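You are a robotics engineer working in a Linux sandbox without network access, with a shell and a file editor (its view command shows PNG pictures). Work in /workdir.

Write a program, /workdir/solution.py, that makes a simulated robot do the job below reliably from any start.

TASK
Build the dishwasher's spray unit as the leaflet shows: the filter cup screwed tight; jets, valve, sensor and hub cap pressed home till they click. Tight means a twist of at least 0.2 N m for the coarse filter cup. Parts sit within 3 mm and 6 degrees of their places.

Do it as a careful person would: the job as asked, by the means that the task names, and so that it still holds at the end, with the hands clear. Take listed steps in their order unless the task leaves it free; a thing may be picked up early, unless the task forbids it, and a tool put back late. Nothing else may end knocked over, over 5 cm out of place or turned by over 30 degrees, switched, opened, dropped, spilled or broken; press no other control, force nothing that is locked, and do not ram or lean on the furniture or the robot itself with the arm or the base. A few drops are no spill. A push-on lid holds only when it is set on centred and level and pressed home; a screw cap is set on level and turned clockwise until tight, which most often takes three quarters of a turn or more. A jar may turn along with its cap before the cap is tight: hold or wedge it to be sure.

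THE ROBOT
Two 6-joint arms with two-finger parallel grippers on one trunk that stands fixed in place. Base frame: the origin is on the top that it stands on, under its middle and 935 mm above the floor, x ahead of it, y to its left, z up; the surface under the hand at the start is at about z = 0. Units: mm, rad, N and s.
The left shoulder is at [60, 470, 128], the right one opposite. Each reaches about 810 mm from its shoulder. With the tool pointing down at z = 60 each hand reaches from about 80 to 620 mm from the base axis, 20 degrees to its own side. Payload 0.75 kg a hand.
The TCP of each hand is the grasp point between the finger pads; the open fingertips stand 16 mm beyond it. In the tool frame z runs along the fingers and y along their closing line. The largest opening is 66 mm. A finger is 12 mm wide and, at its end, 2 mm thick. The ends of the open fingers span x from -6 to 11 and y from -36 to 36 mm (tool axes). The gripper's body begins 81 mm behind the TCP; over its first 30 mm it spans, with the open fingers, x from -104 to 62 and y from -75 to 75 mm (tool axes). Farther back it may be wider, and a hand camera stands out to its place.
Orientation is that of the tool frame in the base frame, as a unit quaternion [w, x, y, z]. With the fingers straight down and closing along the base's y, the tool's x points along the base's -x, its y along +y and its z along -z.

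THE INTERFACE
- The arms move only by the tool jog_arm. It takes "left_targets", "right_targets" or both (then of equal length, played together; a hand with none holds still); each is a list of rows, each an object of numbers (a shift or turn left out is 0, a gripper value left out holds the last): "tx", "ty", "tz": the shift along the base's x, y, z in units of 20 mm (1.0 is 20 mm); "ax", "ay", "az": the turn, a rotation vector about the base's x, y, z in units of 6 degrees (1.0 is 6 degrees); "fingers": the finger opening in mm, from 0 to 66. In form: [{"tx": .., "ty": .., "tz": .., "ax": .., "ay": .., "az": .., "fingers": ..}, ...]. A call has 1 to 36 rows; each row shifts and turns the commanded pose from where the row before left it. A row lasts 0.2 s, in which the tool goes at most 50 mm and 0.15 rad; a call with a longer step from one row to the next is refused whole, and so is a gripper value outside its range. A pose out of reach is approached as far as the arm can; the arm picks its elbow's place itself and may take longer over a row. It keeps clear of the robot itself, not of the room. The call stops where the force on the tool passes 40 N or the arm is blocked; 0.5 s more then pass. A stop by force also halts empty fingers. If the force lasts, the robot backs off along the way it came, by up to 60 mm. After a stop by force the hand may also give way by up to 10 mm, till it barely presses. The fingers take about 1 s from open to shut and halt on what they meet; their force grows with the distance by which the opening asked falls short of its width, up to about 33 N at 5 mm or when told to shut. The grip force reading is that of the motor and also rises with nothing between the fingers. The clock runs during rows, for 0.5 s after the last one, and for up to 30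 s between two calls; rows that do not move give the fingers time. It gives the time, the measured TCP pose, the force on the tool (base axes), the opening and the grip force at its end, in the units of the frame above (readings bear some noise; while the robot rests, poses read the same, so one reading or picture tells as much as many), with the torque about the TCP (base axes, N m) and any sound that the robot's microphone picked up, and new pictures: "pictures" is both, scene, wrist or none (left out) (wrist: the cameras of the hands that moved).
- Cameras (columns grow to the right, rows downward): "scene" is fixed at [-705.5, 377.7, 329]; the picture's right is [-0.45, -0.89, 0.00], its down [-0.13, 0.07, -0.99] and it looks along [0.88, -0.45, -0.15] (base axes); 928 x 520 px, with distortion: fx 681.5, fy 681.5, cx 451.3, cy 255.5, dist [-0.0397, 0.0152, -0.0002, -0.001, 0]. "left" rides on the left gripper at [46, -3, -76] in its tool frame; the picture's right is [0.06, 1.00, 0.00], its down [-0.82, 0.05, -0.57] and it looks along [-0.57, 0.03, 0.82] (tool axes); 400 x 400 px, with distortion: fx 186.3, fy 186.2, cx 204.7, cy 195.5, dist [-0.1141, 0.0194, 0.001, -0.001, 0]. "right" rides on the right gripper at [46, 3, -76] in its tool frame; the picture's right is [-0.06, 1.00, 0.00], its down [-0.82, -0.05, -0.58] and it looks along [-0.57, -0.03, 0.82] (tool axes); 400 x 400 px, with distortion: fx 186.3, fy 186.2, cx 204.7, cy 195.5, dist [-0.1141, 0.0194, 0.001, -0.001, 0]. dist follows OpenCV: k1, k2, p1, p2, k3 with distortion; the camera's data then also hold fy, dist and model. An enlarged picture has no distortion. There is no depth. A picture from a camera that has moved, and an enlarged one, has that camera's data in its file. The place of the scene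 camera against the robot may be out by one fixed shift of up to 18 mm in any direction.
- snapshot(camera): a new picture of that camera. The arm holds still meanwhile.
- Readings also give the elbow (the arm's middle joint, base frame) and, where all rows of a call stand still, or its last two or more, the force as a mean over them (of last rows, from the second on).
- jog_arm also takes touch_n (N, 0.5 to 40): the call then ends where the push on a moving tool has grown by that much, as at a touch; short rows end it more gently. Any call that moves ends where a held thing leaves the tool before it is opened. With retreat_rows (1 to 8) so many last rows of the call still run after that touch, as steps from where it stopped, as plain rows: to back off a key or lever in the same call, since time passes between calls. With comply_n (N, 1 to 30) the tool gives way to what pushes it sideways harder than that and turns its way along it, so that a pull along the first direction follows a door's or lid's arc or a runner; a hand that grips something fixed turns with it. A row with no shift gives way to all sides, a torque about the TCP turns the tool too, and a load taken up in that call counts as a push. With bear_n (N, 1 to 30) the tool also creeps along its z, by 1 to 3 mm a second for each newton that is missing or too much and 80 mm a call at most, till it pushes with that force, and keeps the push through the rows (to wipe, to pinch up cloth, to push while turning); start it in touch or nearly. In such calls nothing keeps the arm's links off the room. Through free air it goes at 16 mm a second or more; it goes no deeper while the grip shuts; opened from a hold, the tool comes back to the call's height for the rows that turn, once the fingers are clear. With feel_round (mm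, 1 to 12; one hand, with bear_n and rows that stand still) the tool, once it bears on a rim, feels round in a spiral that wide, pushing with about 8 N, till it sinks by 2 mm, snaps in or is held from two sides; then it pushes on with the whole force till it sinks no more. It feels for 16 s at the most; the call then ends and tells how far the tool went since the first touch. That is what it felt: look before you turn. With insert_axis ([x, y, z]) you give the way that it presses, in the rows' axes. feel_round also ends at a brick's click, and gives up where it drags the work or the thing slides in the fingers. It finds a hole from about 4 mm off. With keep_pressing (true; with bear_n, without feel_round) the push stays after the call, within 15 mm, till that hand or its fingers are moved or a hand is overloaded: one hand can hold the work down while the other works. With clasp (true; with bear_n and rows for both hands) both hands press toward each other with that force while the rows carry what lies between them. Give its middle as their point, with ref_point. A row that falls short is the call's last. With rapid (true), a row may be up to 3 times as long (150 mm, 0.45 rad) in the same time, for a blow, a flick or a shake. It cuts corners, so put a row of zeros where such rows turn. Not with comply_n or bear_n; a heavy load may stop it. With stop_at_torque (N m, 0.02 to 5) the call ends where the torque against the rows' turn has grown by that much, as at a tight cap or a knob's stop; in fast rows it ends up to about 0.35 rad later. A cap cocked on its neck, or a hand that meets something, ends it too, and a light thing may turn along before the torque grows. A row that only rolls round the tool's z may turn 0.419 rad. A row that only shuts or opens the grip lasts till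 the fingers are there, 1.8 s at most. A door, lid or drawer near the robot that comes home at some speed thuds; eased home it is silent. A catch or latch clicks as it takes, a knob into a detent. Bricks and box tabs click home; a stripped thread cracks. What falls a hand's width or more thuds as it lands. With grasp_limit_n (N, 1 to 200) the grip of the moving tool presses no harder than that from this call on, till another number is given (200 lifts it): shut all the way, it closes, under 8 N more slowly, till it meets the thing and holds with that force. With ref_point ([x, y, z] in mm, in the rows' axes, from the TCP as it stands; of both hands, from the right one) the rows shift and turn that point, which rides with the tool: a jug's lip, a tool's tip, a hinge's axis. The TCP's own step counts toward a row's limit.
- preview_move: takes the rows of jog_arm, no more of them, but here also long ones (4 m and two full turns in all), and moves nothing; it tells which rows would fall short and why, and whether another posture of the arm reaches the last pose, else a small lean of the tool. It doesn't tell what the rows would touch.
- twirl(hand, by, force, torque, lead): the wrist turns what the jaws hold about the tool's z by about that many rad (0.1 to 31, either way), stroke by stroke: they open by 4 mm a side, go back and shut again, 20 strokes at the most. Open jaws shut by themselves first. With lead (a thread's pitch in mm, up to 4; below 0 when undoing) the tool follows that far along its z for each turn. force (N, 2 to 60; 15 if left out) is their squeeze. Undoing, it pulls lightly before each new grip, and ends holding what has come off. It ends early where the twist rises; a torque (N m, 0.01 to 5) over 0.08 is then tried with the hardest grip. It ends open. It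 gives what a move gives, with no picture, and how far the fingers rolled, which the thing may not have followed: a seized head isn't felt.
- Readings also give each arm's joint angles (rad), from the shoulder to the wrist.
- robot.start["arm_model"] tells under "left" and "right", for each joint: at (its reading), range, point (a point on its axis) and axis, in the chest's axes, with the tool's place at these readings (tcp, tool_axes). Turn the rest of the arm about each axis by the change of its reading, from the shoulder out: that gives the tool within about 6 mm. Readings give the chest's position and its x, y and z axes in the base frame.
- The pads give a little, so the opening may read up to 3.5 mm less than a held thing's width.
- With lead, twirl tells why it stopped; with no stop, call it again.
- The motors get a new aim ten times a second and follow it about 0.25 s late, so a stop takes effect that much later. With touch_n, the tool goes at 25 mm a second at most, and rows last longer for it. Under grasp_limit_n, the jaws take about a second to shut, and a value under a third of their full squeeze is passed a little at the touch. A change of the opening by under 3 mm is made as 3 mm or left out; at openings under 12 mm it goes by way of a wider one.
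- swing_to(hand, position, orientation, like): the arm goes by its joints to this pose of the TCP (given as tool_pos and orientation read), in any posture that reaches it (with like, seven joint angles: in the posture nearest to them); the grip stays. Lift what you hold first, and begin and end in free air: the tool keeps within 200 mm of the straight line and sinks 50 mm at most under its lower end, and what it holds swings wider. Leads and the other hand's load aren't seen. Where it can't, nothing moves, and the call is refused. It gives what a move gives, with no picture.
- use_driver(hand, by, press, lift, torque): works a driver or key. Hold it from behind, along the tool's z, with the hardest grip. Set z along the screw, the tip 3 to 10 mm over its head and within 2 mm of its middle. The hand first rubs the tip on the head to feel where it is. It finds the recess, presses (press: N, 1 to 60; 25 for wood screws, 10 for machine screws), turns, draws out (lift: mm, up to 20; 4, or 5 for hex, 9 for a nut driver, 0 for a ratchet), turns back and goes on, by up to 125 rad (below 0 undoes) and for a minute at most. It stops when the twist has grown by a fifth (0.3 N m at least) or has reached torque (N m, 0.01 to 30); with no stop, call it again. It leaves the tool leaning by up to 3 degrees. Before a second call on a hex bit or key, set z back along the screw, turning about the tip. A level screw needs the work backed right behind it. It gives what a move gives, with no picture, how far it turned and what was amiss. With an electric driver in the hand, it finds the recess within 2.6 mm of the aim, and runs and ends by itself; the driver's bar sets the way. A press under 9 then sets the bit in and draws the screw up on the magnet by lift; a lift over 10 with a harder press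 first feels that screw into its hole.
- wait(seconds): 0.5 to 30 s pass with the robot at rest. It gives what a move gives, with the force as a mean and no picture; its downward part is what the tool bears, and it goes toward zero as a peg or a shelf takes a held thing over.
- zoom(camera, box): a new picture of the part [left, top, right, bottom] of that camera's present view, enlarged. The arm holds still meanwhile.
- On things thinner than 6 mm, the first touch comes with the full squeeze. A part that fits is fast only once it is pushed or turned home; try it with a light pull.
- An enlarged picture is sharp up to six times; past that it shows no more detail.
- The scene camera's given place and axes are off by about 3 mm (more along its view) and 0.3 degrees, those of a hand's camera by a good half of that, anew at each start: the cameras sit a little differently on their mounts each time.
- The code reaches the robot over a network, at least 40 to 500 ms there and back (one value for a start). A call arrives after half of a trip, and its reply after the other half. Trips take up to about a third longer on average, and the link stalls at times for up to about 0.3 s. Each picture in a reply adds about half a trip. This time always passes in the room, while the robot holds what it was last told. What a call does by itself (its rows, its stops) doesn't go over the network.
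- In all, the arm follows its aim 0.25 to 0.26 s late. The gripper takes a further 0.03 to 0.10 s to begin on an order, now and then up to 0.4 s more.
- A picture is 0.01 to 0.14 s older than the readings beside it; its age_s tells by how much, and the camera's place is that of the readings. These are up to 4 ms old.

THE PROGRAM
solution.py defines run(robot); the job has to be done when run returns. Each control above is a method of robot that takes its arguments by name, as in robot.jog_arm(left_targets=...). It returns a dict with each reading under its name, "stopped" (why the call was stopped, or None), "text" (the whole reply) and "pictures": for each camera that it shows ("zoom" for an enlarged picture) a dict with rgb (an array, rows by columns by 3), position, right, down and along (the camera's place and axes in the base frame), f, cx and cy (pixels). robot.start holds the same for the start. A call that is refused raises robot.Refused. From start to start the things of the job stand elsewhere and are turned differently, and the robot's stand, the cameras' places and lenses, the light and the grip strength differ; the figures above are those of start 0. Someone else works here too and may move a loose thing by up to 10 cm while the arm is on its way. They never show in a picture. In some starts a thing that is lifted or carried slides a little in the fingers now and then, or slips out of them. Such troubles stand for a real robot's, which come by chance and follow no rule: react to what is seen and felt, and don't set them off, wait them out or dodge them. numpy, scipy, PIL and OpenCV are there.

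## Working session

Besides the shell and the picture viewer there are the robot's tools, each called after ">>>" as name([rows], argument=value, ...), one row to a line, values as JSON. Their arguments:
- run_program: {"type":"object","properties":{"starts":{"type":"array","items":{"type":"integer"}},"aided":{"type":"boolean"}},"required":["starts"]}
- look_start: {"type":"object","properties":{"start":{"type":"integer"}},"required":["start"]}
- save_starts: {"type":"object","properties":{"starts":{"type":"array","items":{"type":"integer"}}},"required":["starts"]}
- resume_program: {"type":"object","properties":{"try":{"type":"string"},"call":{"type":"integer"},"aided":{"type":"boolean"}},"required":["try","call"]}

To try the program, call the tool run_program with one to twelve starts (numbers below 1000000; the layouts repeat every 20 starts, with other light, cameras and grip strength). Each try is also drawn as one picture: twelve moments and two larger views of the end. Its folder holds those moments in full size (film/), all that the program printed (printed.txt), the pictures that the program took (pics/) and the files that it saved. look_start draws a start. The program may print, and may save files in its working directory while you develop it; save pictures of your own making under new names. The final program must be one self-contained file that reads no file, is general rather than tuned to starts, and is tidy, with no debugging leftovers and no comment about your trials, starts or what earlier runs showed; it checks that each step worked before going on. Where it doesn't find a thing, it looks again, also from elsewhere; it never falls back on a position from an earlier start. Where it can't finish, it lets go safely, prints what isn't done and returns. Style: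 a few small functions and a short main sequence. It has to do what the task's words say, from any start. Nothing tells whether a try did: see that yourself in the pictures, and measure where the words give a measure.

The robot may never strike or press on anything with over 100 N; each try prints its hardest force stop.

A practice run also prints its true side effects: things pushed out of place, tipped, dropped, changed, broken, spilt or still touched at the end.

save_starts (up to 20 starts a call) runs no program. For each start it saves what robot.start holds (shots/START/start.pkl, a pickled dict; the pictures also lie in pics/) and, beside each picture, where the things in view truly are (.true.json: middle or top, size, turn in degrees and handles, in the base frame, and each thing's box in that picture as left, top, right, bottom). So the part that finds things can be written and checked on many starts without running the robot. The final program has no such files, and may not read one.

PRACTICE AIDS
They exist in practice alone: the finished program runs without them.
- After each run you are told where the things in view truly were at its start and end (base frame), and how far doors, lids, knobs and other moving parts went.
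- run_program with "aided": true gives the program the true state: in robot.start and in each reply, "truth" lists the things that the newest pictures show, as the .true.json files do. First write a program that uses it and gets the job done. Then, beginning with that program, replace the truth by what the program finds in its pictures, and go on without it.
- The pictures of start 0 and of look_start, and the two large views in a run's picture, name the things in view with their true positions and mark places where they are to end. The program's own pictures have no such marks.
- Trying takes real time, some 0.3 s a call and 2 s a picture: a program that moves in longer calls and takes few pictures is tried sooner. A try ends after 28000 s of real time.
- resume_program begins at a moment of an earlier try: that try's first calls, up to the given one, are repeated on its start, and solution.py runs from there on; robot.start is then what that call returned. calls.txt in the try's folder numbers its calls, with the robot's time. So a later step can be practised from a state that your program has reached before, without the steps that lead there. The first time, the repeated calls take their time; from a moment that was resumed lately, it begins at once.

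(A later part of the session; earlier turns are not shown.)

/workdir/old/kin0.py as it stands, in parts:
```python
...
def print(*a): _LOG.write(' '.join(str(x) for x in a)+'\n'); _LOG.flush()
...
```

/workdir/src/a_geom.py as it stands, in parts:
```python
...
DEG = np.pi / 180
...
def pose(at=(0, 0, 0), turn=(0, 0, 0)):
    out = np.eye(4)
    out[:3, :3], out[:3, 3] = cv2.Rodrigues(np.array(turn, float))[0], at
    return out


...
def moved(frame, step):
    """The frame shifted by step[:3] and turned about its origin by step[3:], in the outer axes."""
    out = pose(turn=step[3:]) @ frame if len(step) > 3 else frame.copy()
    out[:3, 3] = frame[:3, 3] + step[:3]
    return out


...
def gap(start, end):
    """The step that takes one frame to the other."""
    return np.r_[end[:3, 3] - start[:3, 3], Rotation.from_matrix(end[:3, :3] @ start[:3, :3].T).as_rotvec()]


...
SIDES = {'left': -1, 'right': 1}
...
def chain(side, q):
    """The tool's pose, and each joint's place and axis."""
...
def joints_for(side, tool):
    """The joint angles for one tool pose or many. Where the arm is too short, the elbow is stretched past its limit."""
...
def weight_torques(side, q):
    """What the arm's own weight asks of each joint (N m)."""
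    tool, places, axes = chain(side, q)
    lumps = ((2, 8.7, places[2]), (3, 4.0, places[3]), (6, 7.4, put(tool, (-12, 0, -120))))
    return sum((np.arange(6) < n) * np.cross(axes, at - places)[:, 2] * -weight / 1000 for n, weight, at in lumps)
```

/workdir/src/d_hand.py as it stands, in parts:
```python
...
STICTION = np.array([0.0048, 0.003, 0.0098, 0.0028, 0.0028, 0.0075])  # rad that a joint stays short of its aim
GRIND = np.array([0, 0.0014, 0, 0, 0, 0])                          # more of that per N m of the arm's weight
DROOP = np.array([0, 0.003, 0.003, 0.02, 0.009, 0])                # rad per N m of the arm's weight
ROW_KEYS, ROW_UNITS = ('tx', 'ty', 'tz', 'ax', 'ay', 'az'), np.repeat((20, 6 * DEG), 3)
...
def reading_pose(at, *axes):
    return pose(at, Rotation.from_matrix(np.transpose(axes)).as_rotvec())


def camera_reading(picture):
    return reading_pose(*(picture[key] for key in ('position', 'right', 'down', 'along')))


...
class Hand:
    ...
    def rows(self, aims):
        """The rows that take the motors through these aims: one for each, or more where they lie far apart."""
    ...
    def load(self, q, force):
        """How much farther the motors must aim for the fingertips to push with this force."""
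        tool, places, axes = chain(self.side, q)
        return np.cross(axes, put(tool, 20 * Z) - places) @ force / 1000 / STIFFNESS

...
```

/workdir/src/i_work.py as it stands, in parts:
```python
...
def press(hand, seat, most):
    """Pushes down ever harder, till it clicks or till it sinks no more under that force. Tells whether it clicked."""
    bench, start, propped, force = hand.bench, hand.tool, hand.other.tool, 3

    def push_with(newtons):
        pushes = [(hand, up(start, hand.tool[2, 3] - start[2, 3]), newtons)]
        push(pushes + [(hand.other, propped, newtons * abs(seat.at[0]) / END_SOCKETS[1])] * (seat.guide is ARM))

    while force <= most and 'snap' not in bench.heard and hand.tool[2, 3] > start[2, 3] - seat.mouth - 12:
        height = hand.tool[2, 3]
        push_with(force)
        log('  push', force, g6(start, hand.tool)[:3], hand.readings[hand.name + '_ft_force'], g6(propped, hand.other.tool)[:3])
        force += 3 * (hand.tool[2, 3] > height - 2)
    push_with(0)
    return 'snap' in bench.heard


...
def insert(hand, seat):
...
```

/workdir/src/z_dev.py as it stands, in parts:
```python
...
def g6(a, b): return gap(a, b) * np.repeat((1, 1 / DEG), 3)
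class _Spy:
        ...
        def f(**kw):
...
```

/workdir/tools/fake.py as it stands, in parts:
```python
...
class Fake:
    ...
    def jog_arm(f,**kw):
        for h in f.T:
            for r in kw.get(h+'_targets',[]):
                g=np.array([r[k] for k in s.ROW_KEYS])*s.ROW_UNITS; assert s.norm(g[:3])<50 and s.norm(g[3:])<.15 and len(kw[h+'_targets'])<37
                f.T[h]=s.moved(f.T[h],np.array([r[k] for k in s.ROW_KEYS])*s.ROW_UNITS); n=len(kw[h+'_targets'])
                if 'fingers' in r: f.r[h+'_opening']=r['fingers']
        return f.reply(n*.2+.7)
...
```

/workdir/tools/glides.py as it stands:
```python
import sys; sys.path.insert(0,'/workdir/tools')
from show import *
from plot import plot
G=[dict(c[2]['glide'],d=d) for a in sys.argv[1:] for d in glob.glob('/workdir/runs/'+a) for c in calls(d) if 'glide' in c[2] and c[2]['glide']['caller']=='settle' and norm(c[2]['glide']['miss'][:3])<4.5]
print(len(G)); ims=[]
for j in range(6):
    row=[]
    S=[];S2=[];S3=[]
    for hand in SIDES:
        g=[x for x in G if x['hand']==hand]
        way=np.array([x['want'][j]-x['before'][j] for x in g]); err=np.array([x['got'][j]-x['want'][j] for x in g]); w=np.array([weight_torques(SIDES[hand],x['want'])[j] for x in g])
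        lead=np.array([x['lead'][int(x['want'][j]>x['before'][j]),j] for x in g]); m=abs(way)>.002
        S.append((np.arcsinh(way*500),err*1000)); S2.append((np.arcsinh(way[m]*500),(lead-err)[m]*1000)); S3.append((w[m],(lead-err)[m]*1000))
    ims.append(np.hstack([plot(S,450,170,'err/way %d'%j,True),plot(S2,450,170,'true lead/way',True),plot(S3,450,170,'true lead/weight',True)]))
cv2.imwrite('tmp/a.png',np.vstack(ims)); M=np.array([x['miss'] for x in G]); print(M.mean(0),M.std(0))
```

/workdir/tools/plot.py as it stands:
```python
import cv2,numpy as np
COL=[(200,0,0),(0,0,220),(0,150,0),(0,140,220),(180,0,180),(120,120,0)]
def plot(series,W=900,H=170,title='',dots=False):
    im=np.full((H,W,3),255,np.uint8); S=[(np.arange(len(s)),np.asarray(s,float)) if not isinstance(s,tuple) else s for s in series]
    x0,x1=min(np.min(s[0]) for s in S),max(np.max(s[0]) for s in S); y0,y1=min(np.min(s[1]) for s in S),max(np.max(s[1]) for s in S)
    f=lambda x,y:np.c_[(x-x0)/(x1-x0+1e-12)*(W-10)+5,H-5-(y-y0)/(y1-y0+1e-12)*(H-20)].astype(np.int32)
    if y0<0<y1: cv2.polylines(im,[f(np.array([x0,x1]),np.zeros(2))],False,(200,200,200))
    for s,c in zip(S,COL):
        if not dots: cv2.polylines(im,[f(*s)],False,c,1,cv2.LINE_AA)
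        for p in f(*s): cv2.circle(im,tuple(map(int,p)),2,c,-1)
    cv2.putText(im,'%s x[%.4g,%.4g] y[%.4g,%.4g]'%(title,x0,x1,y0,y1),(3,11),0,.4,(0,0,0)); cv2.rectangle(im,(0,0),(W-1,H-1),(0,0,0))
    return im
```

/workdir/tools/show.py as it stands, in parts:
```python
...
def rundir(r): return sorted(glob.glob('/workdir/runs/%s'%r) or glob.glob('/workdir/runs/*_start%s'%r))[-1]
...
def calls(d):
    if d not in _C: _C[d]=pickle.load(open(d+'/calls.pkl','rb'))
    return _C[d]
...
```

```bash
cd /workdir && cat > tmp/g4.py <<'E'
import sys; sys.path.insert(0,'/workdir/tools')
from show import *
np.set_printoptions(precision=2,suppress=True,linewidth=220)
d=rundir('022*');C=calls(d); S=pickle.load(open(d+'/start.pkl','rb'))
print(S['chest position'],S['chest axes'],[c[2]['chest position'] for c in C if 'chest position' in c[2]][::60])
for h in SIDES:
    A=[];b=[];last={};N=[]
    for n,c in enumerate(C,1):
        last.update(c[2])
        if 'view' in c[2] and c[2]['view']['hand']==h and 'view' not in C[n-2][2]:
            w=c[2]['view']; T=chain(SIDES[h],w['q'])[0]; R=Rotation.from_quat(np.roll(last[h+'_orientation'],-1)).as_matrix()
            A.append(np.c_[R,np.eye(3)]); b.append(w['pic']['position']-last[h+'_tool_pos']); N.append(Rotation.from_matrix(T[:3,:3]@R.T).as_rotvec()*1e3)
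    A=np.vstack(A);b=np.concatenate(b); x=np.linalg.lstsq(A,b)[0]; r=(b-A@x).reshape(-1,3); print(h,len(r),x,r.std(0),np.median(abs(r),0),np.mean(N,0),np.std(N,0))
for s in range(0,20):
    S=pickle.load(open('shots/%d/start.pkl'%s,'rb')); o=[]
    for h in SIDES:
        tool = reading_pose(S[h + '_tool_pos'], *S['arm_model'][h]['tool_axes']); m=inv(tool)@camera_reading(S['pictures'][h]); o+=[m[:3,3], np.array(S['arm_model'][h]['tcp'])+(0,0,128)-S[h+'_tool_pos']]
    print(s,S['chest position'],*o)
import re; print([l for l in S['text'].split('\n') if 'ride' in l or 'camera' in l][:3])
E
python3 tmp/g4.py 2>&1| tr -s ' '
```

```text
[-0.0, -0.0, 127.9] [[1.0, 0.0, 0.0], [0.0, 1.0, 0.0], [0.0, 0.0, 1.0]] [[-0.0, -0.0, 127.9], [-0.0, -0.0, 127.9], [-0.0, -0.0, 127.9], [-0.0, -0.0, 127.9], [-0.0, -0.0, 127.9], [-0.0, -0.0, 127.9], [-0.0, -0.0, 127.9], [-0.0, -0.0, 127.9], [-0.0, -0.0, 127.9], [-0.0, -0.0, 127.9], [-0.0, -0.0, 127.9], [-0.0, -0.0, 127.9]]
left 71 [ 46.47 -2.79 -75.88 -0.68 0.03 0.96] [0.2 0.17 0.27] [0.1 0.11 0.14] [-0.03 0.28 0.36] [0.97 0.8 0.73]
right 108 [ 46.42 2.81 -76.01 -1.02 -0.15 0.47] [0.19 0.2 0.23] [0.11 0.11 0.11] [-0.06 0.19 -0.04] [1.59 1.12 0.97]
0 [0.0, 0.1, 128.0] [ 45.86 -2.57 -76.82] [ 0. -0.1 0. ] [ 45.73 3.28 -76.37] [ 0.2 -0.1 0. ]
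1 [-0.1, -0.1, 128.0] [ 46.89 -3.22 -76.49] [ 0. -0.1 0. ] [ 46.78 2.29 -76.49] [-0.1 0. 0. ]
2 [-0.0, -0.0, 127.9] [ 47.21 -2.91 -76.76] [-0.1 0. -0.1] [ 47.47 2.8 -76.93] [-0.1 0. 0.3]
3 [0.0, 0.1, 128.0] [ 46.39 -2.56 -76.67] [ 0. -0.2 0. ] [ 46.48 3.61 -76.81] [0.1 0. 0.2]
4 [0.1, -0.0, 128.0] [ 46.81 -2.62 -76.64] [ 0.1 -0.2 0. ] [ 47.07 3.15 -76.26] [ 0.1 -0.1 -0.1]
5 [0.0, -0.0, 127.9] [ 46.77 -2.47 -76.61] [ 0.2 -0.1 -0.1] [ 47.17 3.27 -76.6 ] [-0.1 -0.1 0.1]
6 [0.1, 0.1, 128.1] [ 47.14 -3.21 -76.75] [-0.1 0.1 -0.1] [ 47.3 2.28 -76.3 ] [ 0. 0.1 -0.1]
7 [0.0, 0.0, 128.0] [ 47. -2.76 -76.95] [ 0.1 -0.2 0.2] [ 47.4 2.18 -76.51] [-0.2 -0.3 0.1]
8 [0.2, -0.1, 128.1] [ 46.19 -2.22 -76.69] [-0.1 0.1 0. ] [ 46.2 3.74 -76.03] [-0.1 0.1 -0.1]
9 [0.1, -0.0, 128.0] [ 46.95 -2.8 -76.67] [ 0. -0.1 0. ] [ 47.51 2.88 -76.12] [-0.1 0.1 -0.1]
10 [-0.2, 0.1, 128.1] [ 46.88 -3.25 -76.57] [ 0. 0. -0.1] [ 46.59 2.3 -76.31] [ 0.1 0.1 -0.1]
11 [0.1, 0.1, 128.0] [ 46.26 -2.29 -76.92] [ 0.3 -0.1 0. ] [ 46.72 3.89 -76.55] [0. 0.1 0. ]
12 [0.0, -0.1, 128.1] [ 46.11 -2.29 -77.04] [ 0. -0.1 0. ] [ 46.27 3.83 -76.62] [-0.3 0. 0. ]
13 [-0.1, 0.0, 127.9] [ 46.35 -3.42 -76.93] [ 0.1 -0.1 0.1] [ 46.15 1.93 -76.31] [ 0.1 -0.2 -0.1]
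14 [-0.1, 0.1, 127.9] [ 46.26 -3.37 -76.8 ] [ 0. -0.1 0. ] [ 45.75 2.45 -76.41] [ 0. 0.3 -0.2]
15 [0.0, 0.0, 128.1] [ 46.3 -3.31 -76.86] [0. 0. 0.1] [ 46.32 1.87 -76.44] [-0.1 -0.2 0. ]
16 [0.1, 0.2, 128.0] [ 46.97 -2.6 -76.9 ] [0.1 0.1 0.1] [ 47.42 2.64 -76.58] [-0.1 0. 0.1]
17 [-0.1, -0.2, 128.0] [ 45.98 -2.86 -76.48] [-0.1 -0.1 0. ] [ 45.76 2.43 -76.5 ] [-0.1 -0.3 0.1]
18 [-0.1, 0.1, 128.0] [ 45.82 -2.72 -76.65] [0.1 0. 0. ] [ 45.63 2.84 -76.44] [ 0. 0.1 -0.1]
19 [-0.0, 0.1, 128.0] [ 46.05 -1.77 -76.95] [0.3 0. 0. ] [ 46.4 3.78 -76.6 ] [-0.1 -0.1 0.1]
[]
```

```bash
cd /workdir && python3 tools/glides.py '022*'
```

```text
169
[-0.03  0.19  0.07 -0.03  0.02  0.01] [1.1  0.89 1.6  0.22 0.22 0.18]
```

View /workdir/tmp/a.png

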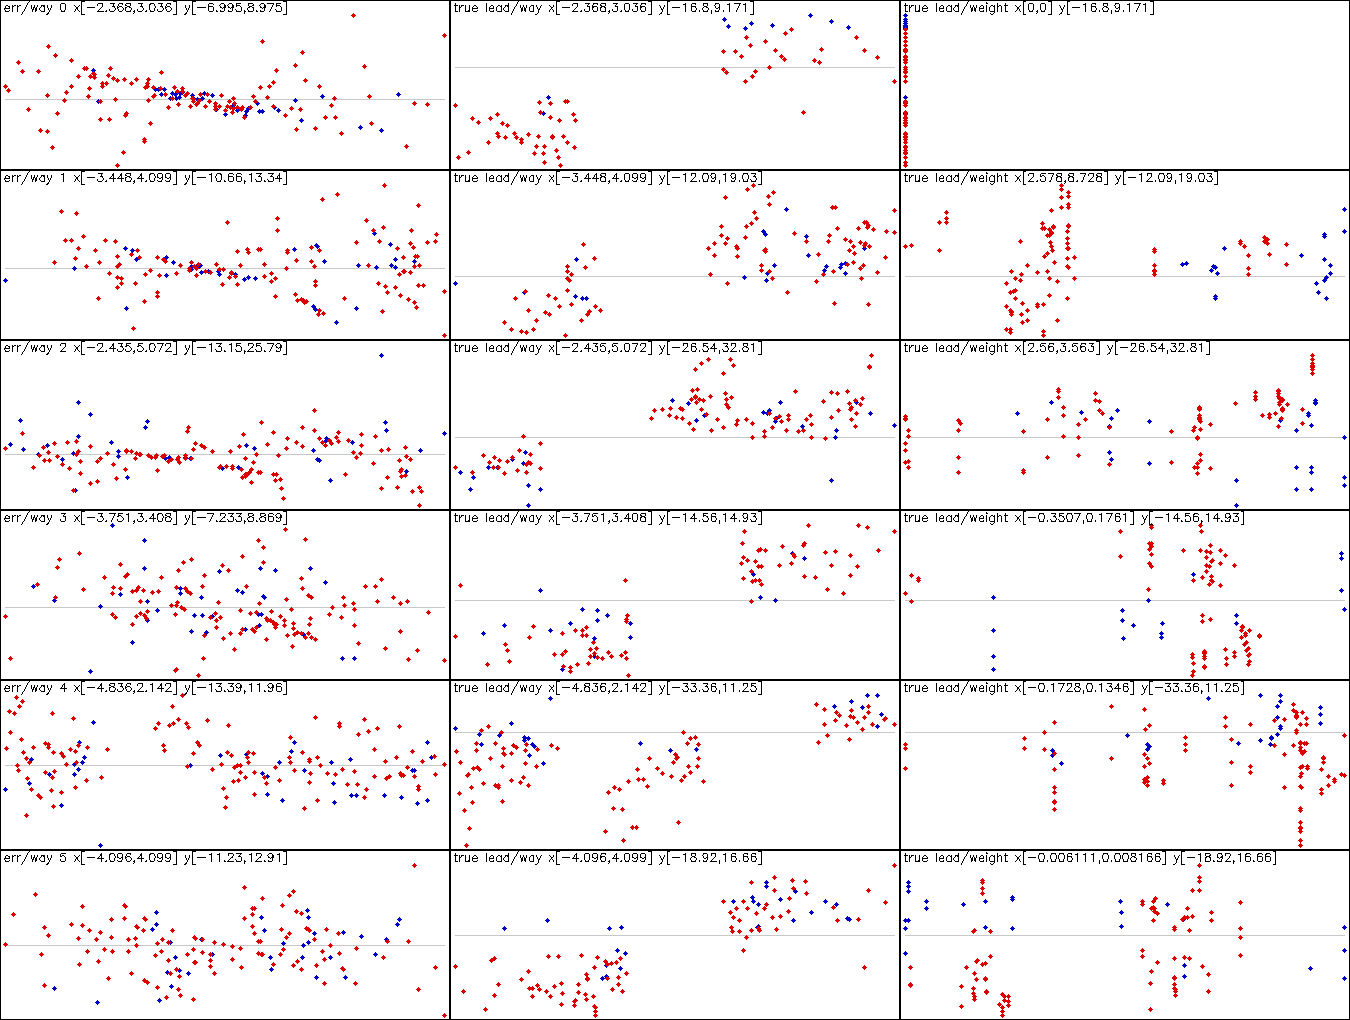

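```bash
cd /workdir && cat > tools/lag.py <<'E'
import sys; sys.path.insert(0,'/workdir/tools')
from show import *
from plot import plot
def track(d):
    """per follow-call: n, hand, q before, q after, aim before the relaxing row, last aim"""
    C=calls(d); cmd={}; out=[]; last={}
    for n,(name,kw,r) in enumerate(C,1):
        if name=='swing_to':
            T=np.eye(4); T[:3,:3]=Rotation.from_quat(np.roll(kw['orientation'],-1)).as_matrix(); T[:3,3]=kw['position']; cmd[kw['hand']]=T
        for h in SIDES:
            if h+'_targets' in kw and h in cmd:
                A=[]
                for row in kw[h+'_targets']:
                    cmd[h]=moved(cmd[h],np.array([row.get(k,0) for k in ROW_KEYS])*ROW_UNITS); A.append(joints_for(SIDES[h],cmd[h]))
                if len(A)>=4 and np.allclose(A[-2],A[-3]): out.append((n,h,np.delete(last[h+'_joint angles'],2),np.delete(r[h+'_joint angles'],2),np.array(A),r))
        last.update(r)
    return out
if __name__=='__main__':
    O=track(rundir(sys.argv[1])); ims=[]
    for j in range(6):
        row=[]
        for h in SIDES:
            o=[x for x in O if x[1]==h]; n=np.array([x[0] for x in o]); lag=np.array([x[4][-2,j]-x[3][j]+DROOP[j]*weight_torques(SIDES[h],x[3])[j] for x in o])*1e3; dq=np.array([x[3][j]-x[2][j] for x in o])
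            row.append(plot([(n[dq>.002],lag[dq>.002]),(n[dq<-.002],lag[dq<-.002])],800,170,'%s j%d'%(h,j),True))
        ims.append(np.hstack(row))
    cv2.imwrite('tmp/a.png',np.vstack(ims))
E
python3 tools/lag.py '022*'; grep -c . runs/022_start2/calls.txt; grep -n swing runs/022_start2/calls.txt | cut -c1-80
```

```text
905
4:4 4.1 s swing_to
7:7 10.3 s swing_to
```

View /workdir/tmp/a.png

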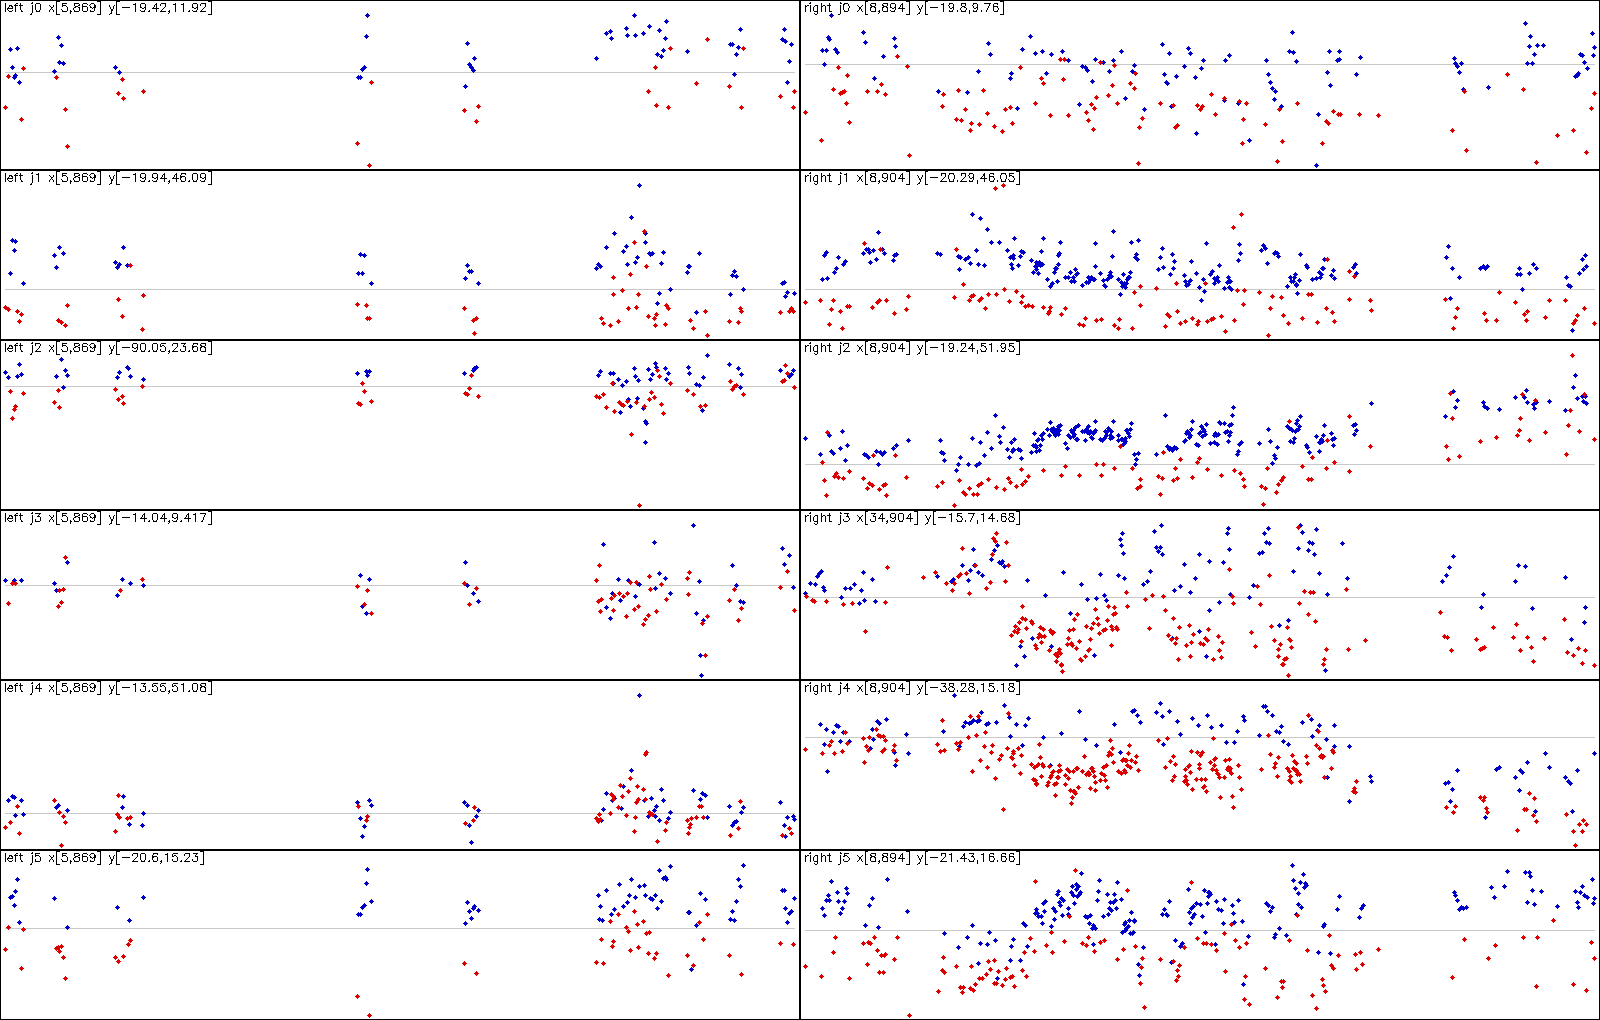

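```bash
cd /workdir && cat > tmp/g5.py <<'E'
import sys; sys.path.insert(0,'/workdir/tools')
from lag import *
O=track(rundir('022*')); ims=[]
D={}
for h in SIDES:
    o=[x for x in O if x[1]==h]; s=SIDES[h]; rows=[]
    for n,_,qb,q,A,r in o:
        w=weight_torques(s,q); p=qb.copy(); band=STICTION+GRIND*abs(w)
        for a in A: 
            a=a+DROOP*weight_torques(s,a); p=np.clip(p,a-band,a+band)
        rows.append(np.r_[n,gap(chain(s,p)[0],chain(s,q)[0])*np.repeat((1,1e3),3)])
    D[h]=np.array(rows)
for j in range(6):
    ims.append(np.hstack([plot([(D[h][:,0],np.clip(D[h][:,1+j],-15,15))],800,170,'%s %s'%(h,'xyzabc'[j]),True) for h in SIDES]))
cv2.imwrite('tmp/a.png',np.vstack(ims))
E
python3 tmp/g5.py
```

```text
(no output)
```

View /workdir/tmp/a.png

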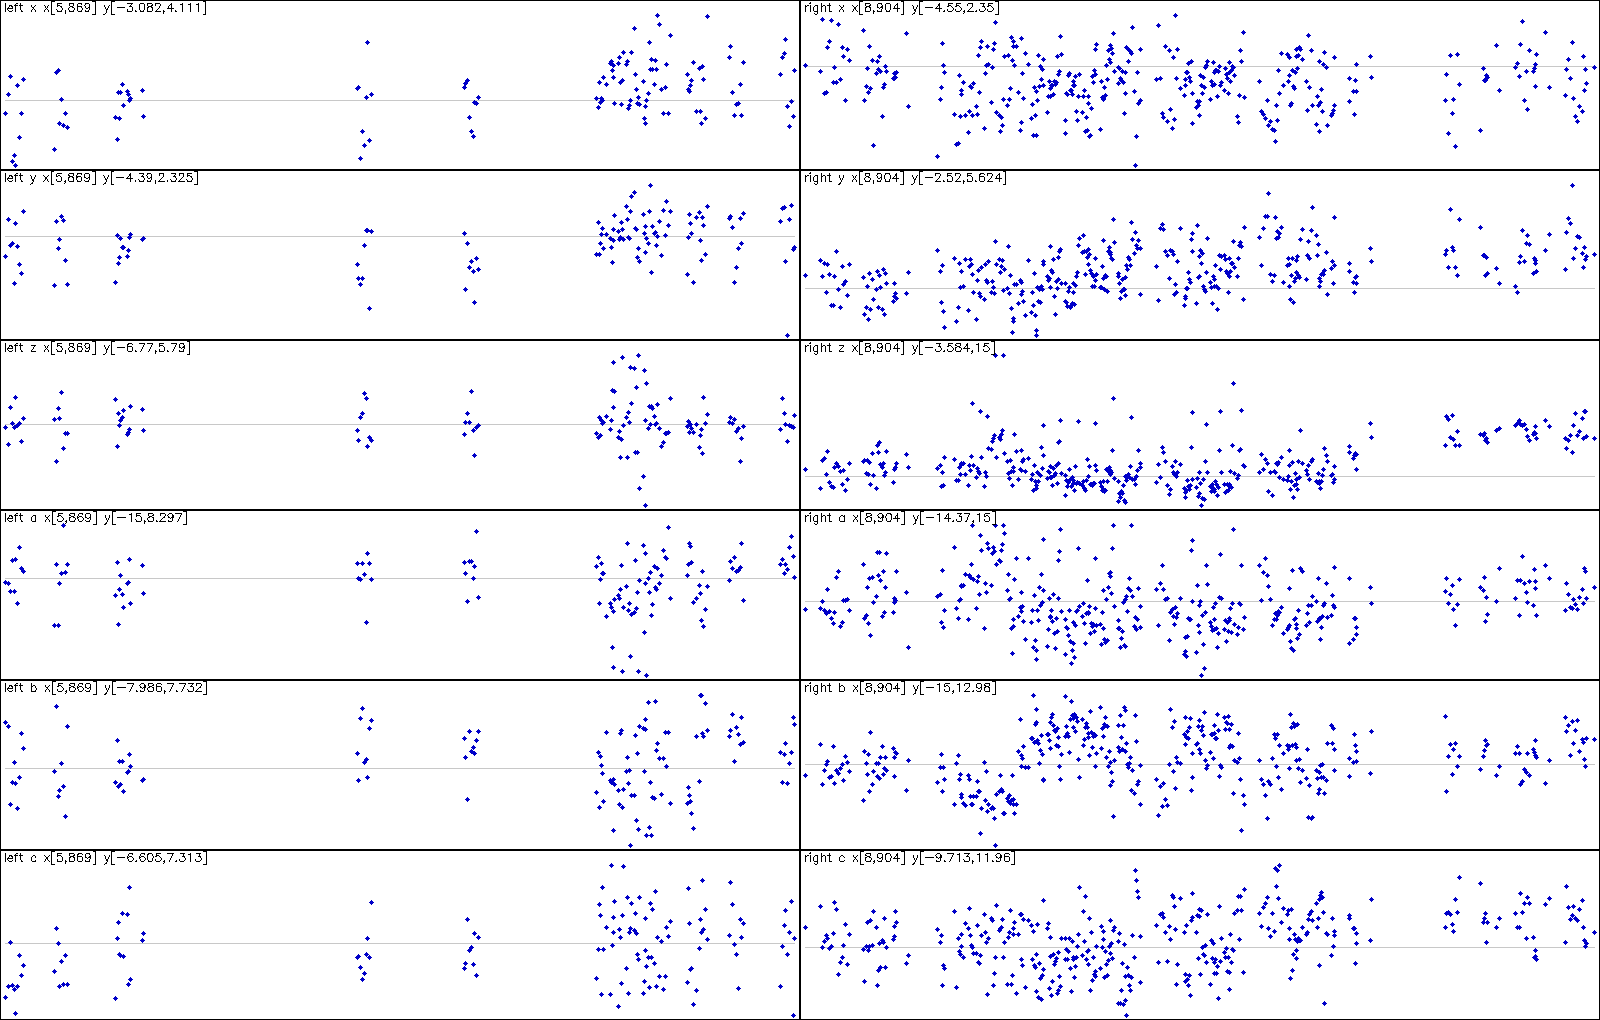

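```bash
cd /workdir && cat > tmp/g6.py <<'E'
import sys; sys.path.insert(0,'/workdir/tools')
from show import *
C=calls(rundir('022*'))
def test(f,h='right'):
    s=SIDES[h]; cmd=None; out=[]; last={}
    for n,(name,kw,r) in enumerate(C,1):
        if name=='swing_to' and kw['hand']==h:
            cmd=np.eye(4); cmd[:3,:3]=Rotation.from_quat(np.roll(kw['orientation'],-1)).as_matrix(); cmd[:3,3]=kw['position']
        if h+'_targets' in kw and cmd is not None:
            A=[]
            R=np.array([[row.get(k,0) for k in ROW_KEYS] for row in kw[h+'_targets']])
            for row in R: cmd=moved(cmd,f(row*ROW_UNITS)); A.append(cmd)
            if len(A)>=4 and not R[-2].any() and abs(r[h+'_ft_force'][2])<5:
                q=np.delete(r[h+'_joint angles'],2); p=np.delete(last[h+'_joint angles'],2); w=weight_torques(s,q); band=STICTION+GRIND*abs(w)
                for a in joints_for(s,np.array(A)): p=np.clip(p,a+DROOP*w-band,a+DROOP*w+band)
                out.append(np.r_[n,gap(chain(s,p)[0],chain(s,q)[0])*np.repeat((1,1e3),3)])
        last.update(r)
    o=np.array(out); return np.sqrt((o[:,1:]**2).mean(0)), o[-40:,1:].mean(0), np.diff(o[:,1:],axis=0).std(0)/1.414
print('none',*test(lambda r:r))
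for u in (.1,.2,.25,.5,1): print('round',u,*test(lambda r:np.r_[np.round(r[:3]/u)*u,r[3:]]))
for u in (.1,.3,.5,1): print('dead',u,*test(lambda r:np.r_[r[:3]*(norm(r[:3])>u),r[3:]]))
for u in (.1,.3): print('deadeach',u,*test(lambda r:np.r_[r[:3]*(abs(r[:3])>u),r[3:]]))
for u in (.06*DEG,.1*DEG,.001,.0001): print('rot',u,*test(lambda r:np.r_[r[:3],np.round(r[3:]/u)*u]))
print(C[611][1])
E
python3 tmp/g6.py | tr -s ' '
```

```text
none [1.47 1.59 2.69 5.19 5.14 4.24] [-0.53 1.93 5.57 2. 2.35 3.92] [1.07 0.95 1.43 4.13 3.2 3.3 ]
round 0.1 [1.13 1.08 1.67 5.08 5.29 4.34] [0.18 0.25 0.38 2.09 2.45 4.04] [1.01 0.97 1.4 4.16 3.19 3.09]
round 0.2 [3.81 4.76 3.18 5.59 4.7 4.88] [-2.3 2.57 -3.15 2.67 1.92 4.36] [1.12 0.98 1.72 4.43 3.36 3.24]
round 0.25 [4.05 3.83 4.28 5.54 5.11 4.54] [ 7.17 2.68 -4.35 4.77 1.31 3.69] [1.1 1. 1.75 4.35 3.22 3.23]
round 0.5 [12.92 16.45 11.98 6.03 4.76 5.02] [-12.13 32.09 -19.54 4.03 -0.85 4.97] [1.17 1.05 2.03 4.71 3.42 3.13]
round 1 [33.02 34.22 23.4 6.09 4.82 5.01] [-48.47 -58.86 18.13 2.17 2.41 4.89] [1.73 1.94 2.26 4.49 3.61 3.22]
dead 0.1 [1.47 1.59 2.69 5.19 5.14 4.24] [-0.53 1.93 5.57 2. 2.35 3.92] [1.07 0.95 1.43 4.13 3.2 3.3 ]
dead 0.3 [2.75 2.69 2.12 5.43 5.13 4.35] [6.49 6.19 2.88 4.35 1.31 3.8 ] [1.09 0.97 1.47 4.14 3.2 3.3 ]
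dead 0.5 [2.75 2.69 2.12 5.43 5.13 4.35] [6.49 6.19 2.88 4.35 1.31 3.8 ] [1.09 0.97 1.47 4.14 3.2 3.3 ]
dead 1 [5.1 2.43 6.98 5.53 4.72 4.84] [-8.88 0.19 15.77 0.45 2.86 5.15] [1.23 1.02 1.65 4.16 3.24 3.24]
deadeach 0.1 [3.64 1.77 2.25 5.64 4.85 4.62] [-2.43 1.85 2.61 1.84 2.35 4.14] [1.08 0.98 1.41 4.08 3.13 3.41]
deadeach 0.3 [19.83 5.3 4.01 5.58 4.74 4.91] [-27.89 -12.62 3.51 0.91 2.56 5. ] [1.28 1.2 1.77 4.28 3.3 3.03]
rot 0.0010471975511965976 [ 2.27 2.13 2.66 16.18 18.08 32.96] [ -0.44 1.9 5.31 -0.41 -21.23 15.39] [1.16 1.03 1.43 7.27 5.8 4.06]
rot 0.0017453292519943296 [ 1.54 1.7 2.95 30.07 17.41 65.3 ] [ -0.95 2.25 5.18 49.82 24.42 -148.16] [1.09 0.97 1.73 8.08 8.08 4.07]
rot 0.001 [ 2.04 2.42 2.75 22.84 20.16 33.34] [ -0.4 1.96 5.24 -3.25 -38.36 40.47] [1.13 1.06 1.55 9.62 6.82 4. ]
rot 0.0001 [1.5 1.61 2.7 5.36 6.28 4.25] [-0.54 1.94 5.58 2.24 4.06 4.16] [1.06 0.95 1.43 4.17 3.29 3.17]
{'right_targets': [{'tx': -0.0030788, 'ty': 0.0062025, 'tz': -0.0014642, 'ax': 0.0302799, 'ay': 0.0204761, 'az': -0.5720173}, {'tx': -0.0027197, 'ty': 0.0063955, 'tz': -0.0014284, 'ax': 0.0302961, 'ay': 0.0204915, 'az': -0.5720035}, {'tx': -0.0023508, 'ty': 0.0065657, 'tz': -0.0013943, 'ax': 0.0303113, 'ay': 0.0205081, 'az': -0.5719888}, {'tx': -0.0019736, 'ty': 0.0067125, 'tz': -0.0013621, 'ax': 0.0303254, 'ay': 0.0205256, 'az': -0.5719732}, {'tx': -0.0015894, 'ty': 0.0068352, 'tz': -0.0013319, 'ax': 0.0303384, 'ay': 0.020544, 'az': -0.5719568}]}
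```

```bash
cd /workdir && cat > tmp/g7.py <<'E'
exec(open('tmp/g6.py').read().split("print('none'")[0])
t=lambda r:np.round(r[:3],1)
for h in SIDES:
  print(h,*test(lambda r:np.r_[t(r),r[3:]],h))
  print('.01deg',*test(lambda r:np.r_[t(r),np.round(r[3:]/DEG,2)*DEG],h))
  print('1e-4',*test(lambda r:np.r_[t(r),np.round(r[3:],4)],h))
  for k in (4,5): print('quat',k,*test(lambda r:np.r_[t(r),Rotation.from_quat(np.round(Rotation.from_rotvec(r[3:]).as_quat(),k)).as_rotvec()],h))
E
python3 tmp/g7.py | tr -s ' '; ls; ls exp* old* 2>/dev/null | head -30
```

```text
left [1.23 1.1 1.84 4.27 3.47 3.2 ] [-0.13 -0.5 0.01 1.09 1.6 0.57] [1.07 0.99 1.8 3.91 3.1 3.25]
.01deg [1.2 1.08 1.98 3.93 2.83 3.18] [-0.15 -0.52 0.09 -0.38 0.12 -1.2 ] [1.05 0.98 1.88 3.91 2.93 3.23]
1e-4 [1.22 1.1 1.83 4.25 3.36 3.25] [-0.12 -0.48 0.01 0.86 1.47 0.38] [1.06 0.99 1.8 3.9 3.09 3.26]
quat 4 [1.29 1.14 1.84 4.57 3.62 3.75] [-0.19 -0.61 0.15 1.44 0.17 -1.66] [1.09 1. 1.79 3.92 3.19 3.08]
quat 5 [1.22 1.1 1.84 4.29 3.49 3.21] [-0.12 -0.49 -0.01 1.1 1.73 0.62] [1.07 0.99 1.8 3.91 3.1 3.26]
right [1.13 1.08 1.67 5.08 5.29 4.34] [0.18 0.25 0.38 2.09 2.45 4.04] [1.01 0.97 1.4 4.16 3.19 3.09]
.01deg [1.04 1.09 1.66 4.79 3.45 3.36] [ 0.2 0.26 0.39 0.24 -1.02 1.79] [0.99 0.96 1.39 4.09 3.11 3.15]
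1e-4 [1.2 1.09 1.67 5.26 6.44 4.84] [0.17 0.24 0.37 2.29 4.19 4.31] [1.02 0.98 1.4 4.21 3.29 3.14]
quat 4 [1.27 1.09 1.67 5.18 6.94 6.9 ] [ 0.26 0.16 0.41 -3.88 -1.13 2.91] [1.06 0.99 1.4 4.25 3.48 3.27]
quat 5 [1.13 1.07 1.67 4.94 5.21 4.36] [0.18 0.24 0.37 1.76 2.49 4.06] [1.01 0.97 1.4 4.16 3.18 3.09]
__pycache__
build.sh
lg
old
pics
runs
shots
solution.py
src
start0
tmp
tools
old:
e1.py
e2.py
e3.py
e4.py
kin0.py
src_v1
src_v2
```

```bash
cd /workdir
cat > solution.py <<'E'
import numpy as np, pickle
def run(robot):
    out=[]
    K=('tx','ty','tz','ax','ay','az')
    def jog(tag,steps):
        rows=[dict(zip(K,(np.array(s,float)/(20,20,20,6,6,6)).tolist())) for s in steps]
        mir=[dict(r,ty=-r['ty'],ax=-r['ax'],az=-r['az']) for r in rows]
        r=robot.jog_arm(left_targets=rows,right_targets=mir); out.append((tag,{k:v for k,v in r.items() if k not in('pictures','text')}))
    d=np.array([10,10,-10,1,2,4.]); z=0*d; e=np.array([.1,0,0,0,0,0])
    for rep in range(12):
        jog('fast',[-2*d,z,z,2*d])
        jog('fast+still',[z,z,z])
        jog('fast+tiny',[e,-e])
        jog('fast+tiny2',[e,-e])
        jog('hold10',[-2*d,z,z,2*d]+[z]*10)
        jog('slow',[-2*d,z,z,d]+[d/10]*10)
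        jog('tiny10',[-2*d,z,z,2*d]+[e,-e]*5)
        jog('dither',[-2*d,z,z,2*d]+list(np.diff([0]+[a*(-1)**i for i,a in enumerate((.8,.7,.6,.5,.4,.3,.2,.1))]+[0])[:,None]*d))
    pickle.dump(out,open('jit.pkl','wb'))
E
```

```text
(no output)
```

>>> run_program(starts=[2,3])

```text
start 2: the program crashed; ended at 0 s after 1 calls; force stops 0; side effects: none; picture: runs/023_start2/film.png
truly, at the start (base frame, mm): dishwasher sump middle [253.0, -112.0, 67.0], turned -135.0 degrees; fine filter tube middle [257.0, -306.0, 23.0], turned -59.0 degrees; flat strainer middle [394.0, -422.0, 10.0], turned -91.0 degrees; hub seal middle [366.0, 104.0, 4.0], turned -3.0 degrees; bearing ring middle [243.0, -488.0, 5.0], turned -92.0 degrees; bare spray arm middle [499.0, -223.0, 9.0], turned -89.0 degrees; drain check valve middle [228.0, 69.0, 12.0], turned -97.0 degrees; water sensor middle [431.0, -135.0, 10.0], turned -44.0 degrees; coarse filter cup middle [287.0, -403.0, 35.0], turned -90.0 degrees; wash jet middle [256.0, 174.0, 7.0], turned -62.0 degrees; wash jet middle [352.0, 323.0, 7.0], turned -7.0 degrees; wash jet middle [122.0, 295.0, 7.0], turned -153.0 degrees; drive jet middle [356.0, 154.0, 7.0], turned 81.0 degrees; wash jet middle [274.0, 360.0, 7.0], turned 5.0 degrees; wash jet middle [275.0, 103.0, 7.0], turned 48.0 degrees; wash jet middle [312.0, 238.0, 7.0], turned -93.0 degrees
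truly, at the end (base frame, mm): dishwasher sump middle [253.0, -112.0, 67.0], turned -135.0 degrees; fine filter tube middle [257.0, -306.0, 23.0], turned -59.0 degrees; flat strainer middle [394.0, -422.0, 10.0], turned -91.0 degrees; hub seal middle [366.0, 104.0, 4.0], turned -3.0 degrees; bearing ring middle [243.0, -488.0, 5.0], turned -92.0 degrees; bare spray arm middle [499.0, -223.0, 9.0], turned -89.0 degrees; drain check valve middle [228.0, 69.0, 12.0], turned -97.0 degrees; water sensor middle [431.0, -135.0, 10.0], turned -44.0 degrees; coarse filter cup middle [287.0, -403.0, 35.0], turned -90.0 degrees; wash jet middle [256.0, 174.0, 7.0], turned -62.0 degrees; wash jet middle [352.0, 323.0, 7.0], turned -7.0 degrees; wash jet middle [122.0, 295.0, 7.0], turned -153.0 degrees; drive jet middle [356.0, 154.0, 7.0], turned 81.0 degrees; wash jet middle [274.0, 360.0, 7.0], turned 5.0 degrees; wash jet middle [275.0, 103.0, 7.0], turned 48.0 degrees; wash jet middle [312.0, 238.0, 7.0], turned -93.0 degrees
Traceback (most recent call last):
  File "solution.py", line 11, in run
    jog('fast',[-2*d,z,z,2*d])
    ~~~^^^^^^^^^^^^^^^^^^^^^^^
  File "solution.py", line 8, in jog
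    r=robot.jog_arm(left_targets=rows,right_targets=mir); out.append((tag,{k:v for k,v in r.items() if k not in('pictures','text')}))
Refused: row 1 steps farther than a row can; nothing moved

start 3: the program crashed; ended at 0 s after 1 calls; force stops 0; side effects: none; picture: runs/023_start3/film.png
truly, at the start (base frame, mm): dishwasher sump middle [294.0, -103.0, 67.0], turned 127.0 degrees; fine filter tube middle [236.0, -299.0, 23.0], turned 176.0 degrees; flat strainer middle [389.0, -432.0, 10.0], turned -87.0 degrees; hub seal middle [252.0, 237.0, 4.0], turned 28.0 degrees; bearing ring middle [230.0, -397.0, 5.0], turned -81.0 degrees; bare spray arm middle [493.0, -230.0, 9.0], turned -91.0 degrees; thrust ring middle [311.0, -285.0, 4.0], turned -99.0 degrees; drain check valve middle [230.0, 63.0, 12.0], turned -95.0 degrees; water sensor middle [303.0, 141.0, 10.0], turned 40.0 degrees; coarse filter cup middle [417.0, -307.0, 26.0], turned -81.0 degrees; wash jet middle [454.0, -33.0, 7.0], turned -9.0 degrees; wash jet middle [351.0, 157.0, 7.0], turned 60.0 degrees; wash jet middle [275.0, 314.0, 7.0], turned 7.0 degrees; drive jet middle [254.0, 115.0, 7.0], turned -118.0 degrees; wash jet middle [399.0, 61.0, 7.0], turned -83.0 degrees; wash jet middle [307.0, 183.0, 7.0], turned 0.0 degrees
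truly, at the end (base frame, mm): dishwasher sump middle [294.0, -103.0, 67.0], turned 127.0 degrees; fine filter tube middle [236.0, -299.0, 23.0], turned 176.0 degrees; flat strainer middle [389.0, -432.0, 10.0], turned -87.0 degrees; hub seal middle [252.0, 237.0, 4.0], turned 28.0 degrees; bearing ring middle [230.0, -397.0, 5.0], turned -81.0 degrees; bare spray arm middle [493.0, -230.0, 9.0], turned -91.0 degrees; thrust ring middle [311.0, -285.0, 4.0], turned -99.0 degrees; drain check valve middle [230.0, 63.0, 12.0], turned -95.0 degrees; water sensor middle [303.0, 141.0, 10.0], turned 40.0 degrees; coarse filter cup middle [417.0, -307.0, 26.0], turned -81.0 degrees; wash jet middle [454.0, -33.0, 7.0], turned -9.0 degrees; wash jet middle [351.0, 157.0, 7.0], turned 60.0 degrees; wash jet middle [275.0, 314.0, 7.0], turned 7.0 degrees; drive jet middle [254.0, 115.0, 7.0], turned -118.0 degrees; wash jet middle [399.0, 61.0, 7.0], turned -83.0 degrees; wash jet middle [307.0, 183.0, 7.0], turned 0.0 degrees
Traceback (most recent call last):
  File "solution.py", line 11, in run
    jog('fast',[-2*d,z,z,2*d])
    ~~~^^^^^^^^^^^^^^^^^^^^^^^
  File "solution.py", line 8, in jog
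    r=robot.jog_arm(left_targets=rows,right_targets=mir); out.append((tag,{k:v for k,v in r.items() if k not in('pictures','text')}))
Refused: row 1 steps farther than a row can; nothing moved
```

```bash
cd /workdir && sed -i 's/d=np.array(\[10,10,-10,1,2,4.\])/d=np.array([10,10,-10,1,2,3.])/' solution.py && grep -n "d=np" solution.py
```

```text
9:    d=np.array([10,10,-10,1,2,3.]); z=0*d; e=np.array([.1,0,0,0,0,0])
```

>>> run_program(starts=[3])

```text
start 3: the program ran to its end; ended at 216 s after 96 calls; force stops 0; side effects: none; picture: runs/024_start3/film.png
truly, at the start (base frame, mm): dishwasher sump middle [294.0, -103.0, 67.0], turned 127.0 degrees; fine filter tube middle [236.0, -299.0, 23.0], turned 176.0 degrees; flat strainer middle [389.0, -432.0, 10.0], turned -87.0 degrees; hub seal middle [252.0, 237.0, 4.0], turned 28.0 degrees; bearing ring middle [230.0, -397.0, 5.0], turned -81.0 degrees; bare spray arm middle [493.0, -230.0, 9.0], turned -91.0 degrees; thrust ring middle [311.0, -285.0, 4.0], turned -99.0 degrees; drain check valve middle [230.0, 63.0, 12.0], turned -95.0 degrees; water sensor middle [303.0, 141.0, 10.0], turned 40.0 degrees; coarse filter cup middle [417.0, -307.0, 26.0], turned -81.0 degrees; wash jet middle [454.0, -33.0, 7.0], turned -9.0 degrees; wash jet middle [351.0, 157.0, 7.0], turned 60.0 degrees; wash jet middle [275.0, 314.0, 7.0], turned 7.0 degrees; drive jet middle [254.0, 115.0, 7.0], turned -118.0 degrees; wash jet middle [399.0, 61.0, 7.0], turned -83.0 degrees; wash jet middle [307.0, 183.0, 7.0], turned 0.0 degrees
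truly, at the end (base frame, mm): dishwasher sump middle [294.0, -103.0, 67.0], turned 127.0 degrees; fine filter tube middle [236.0, -299.0, 23.0], turned 176.0 degrees; flat strainer middle [389.0, -432.0, 10.0], turned -87.0 degrees; hub seal middle [252.0, 237.0, 4.0], turned 28.0 degrees; bearing ring middle [230.0, -397.0, 5.0], turned -81.0 degrees; bare spray arm middle [493.0, -230.0, 9.0], turned -91.0 degrees; thrust ring middle [311.0, -285.0, 4.0], turned -99.0 degrees; drain check valve middle [230.0, 63.0, 12.0], turned -95.0 degrees; water sensor middle [303.0, 141.0, 10.0], turned 40.0 degrees; coarse filter cup middle [417.0, -307.0, 26.0], turned -81.0 degrees; wash jet middle [454.0, -33.0, 7.0], turned -9.0 degrees; wash jet middle [351.0, 157.0, 7.0], turned 60.0 degrees; wash jet middle [275.0, 314.0, 7.0], turned 7.0 degrees; drive jet middle [254.0, 115.0, 7.0], turned -118.0 degrees; wash jet middle [399.0, 61.0, 7.0], turned -83.0 degrees; wash jet middle [307.0, 183.0, 7.0], turned 0.0 degrees
```

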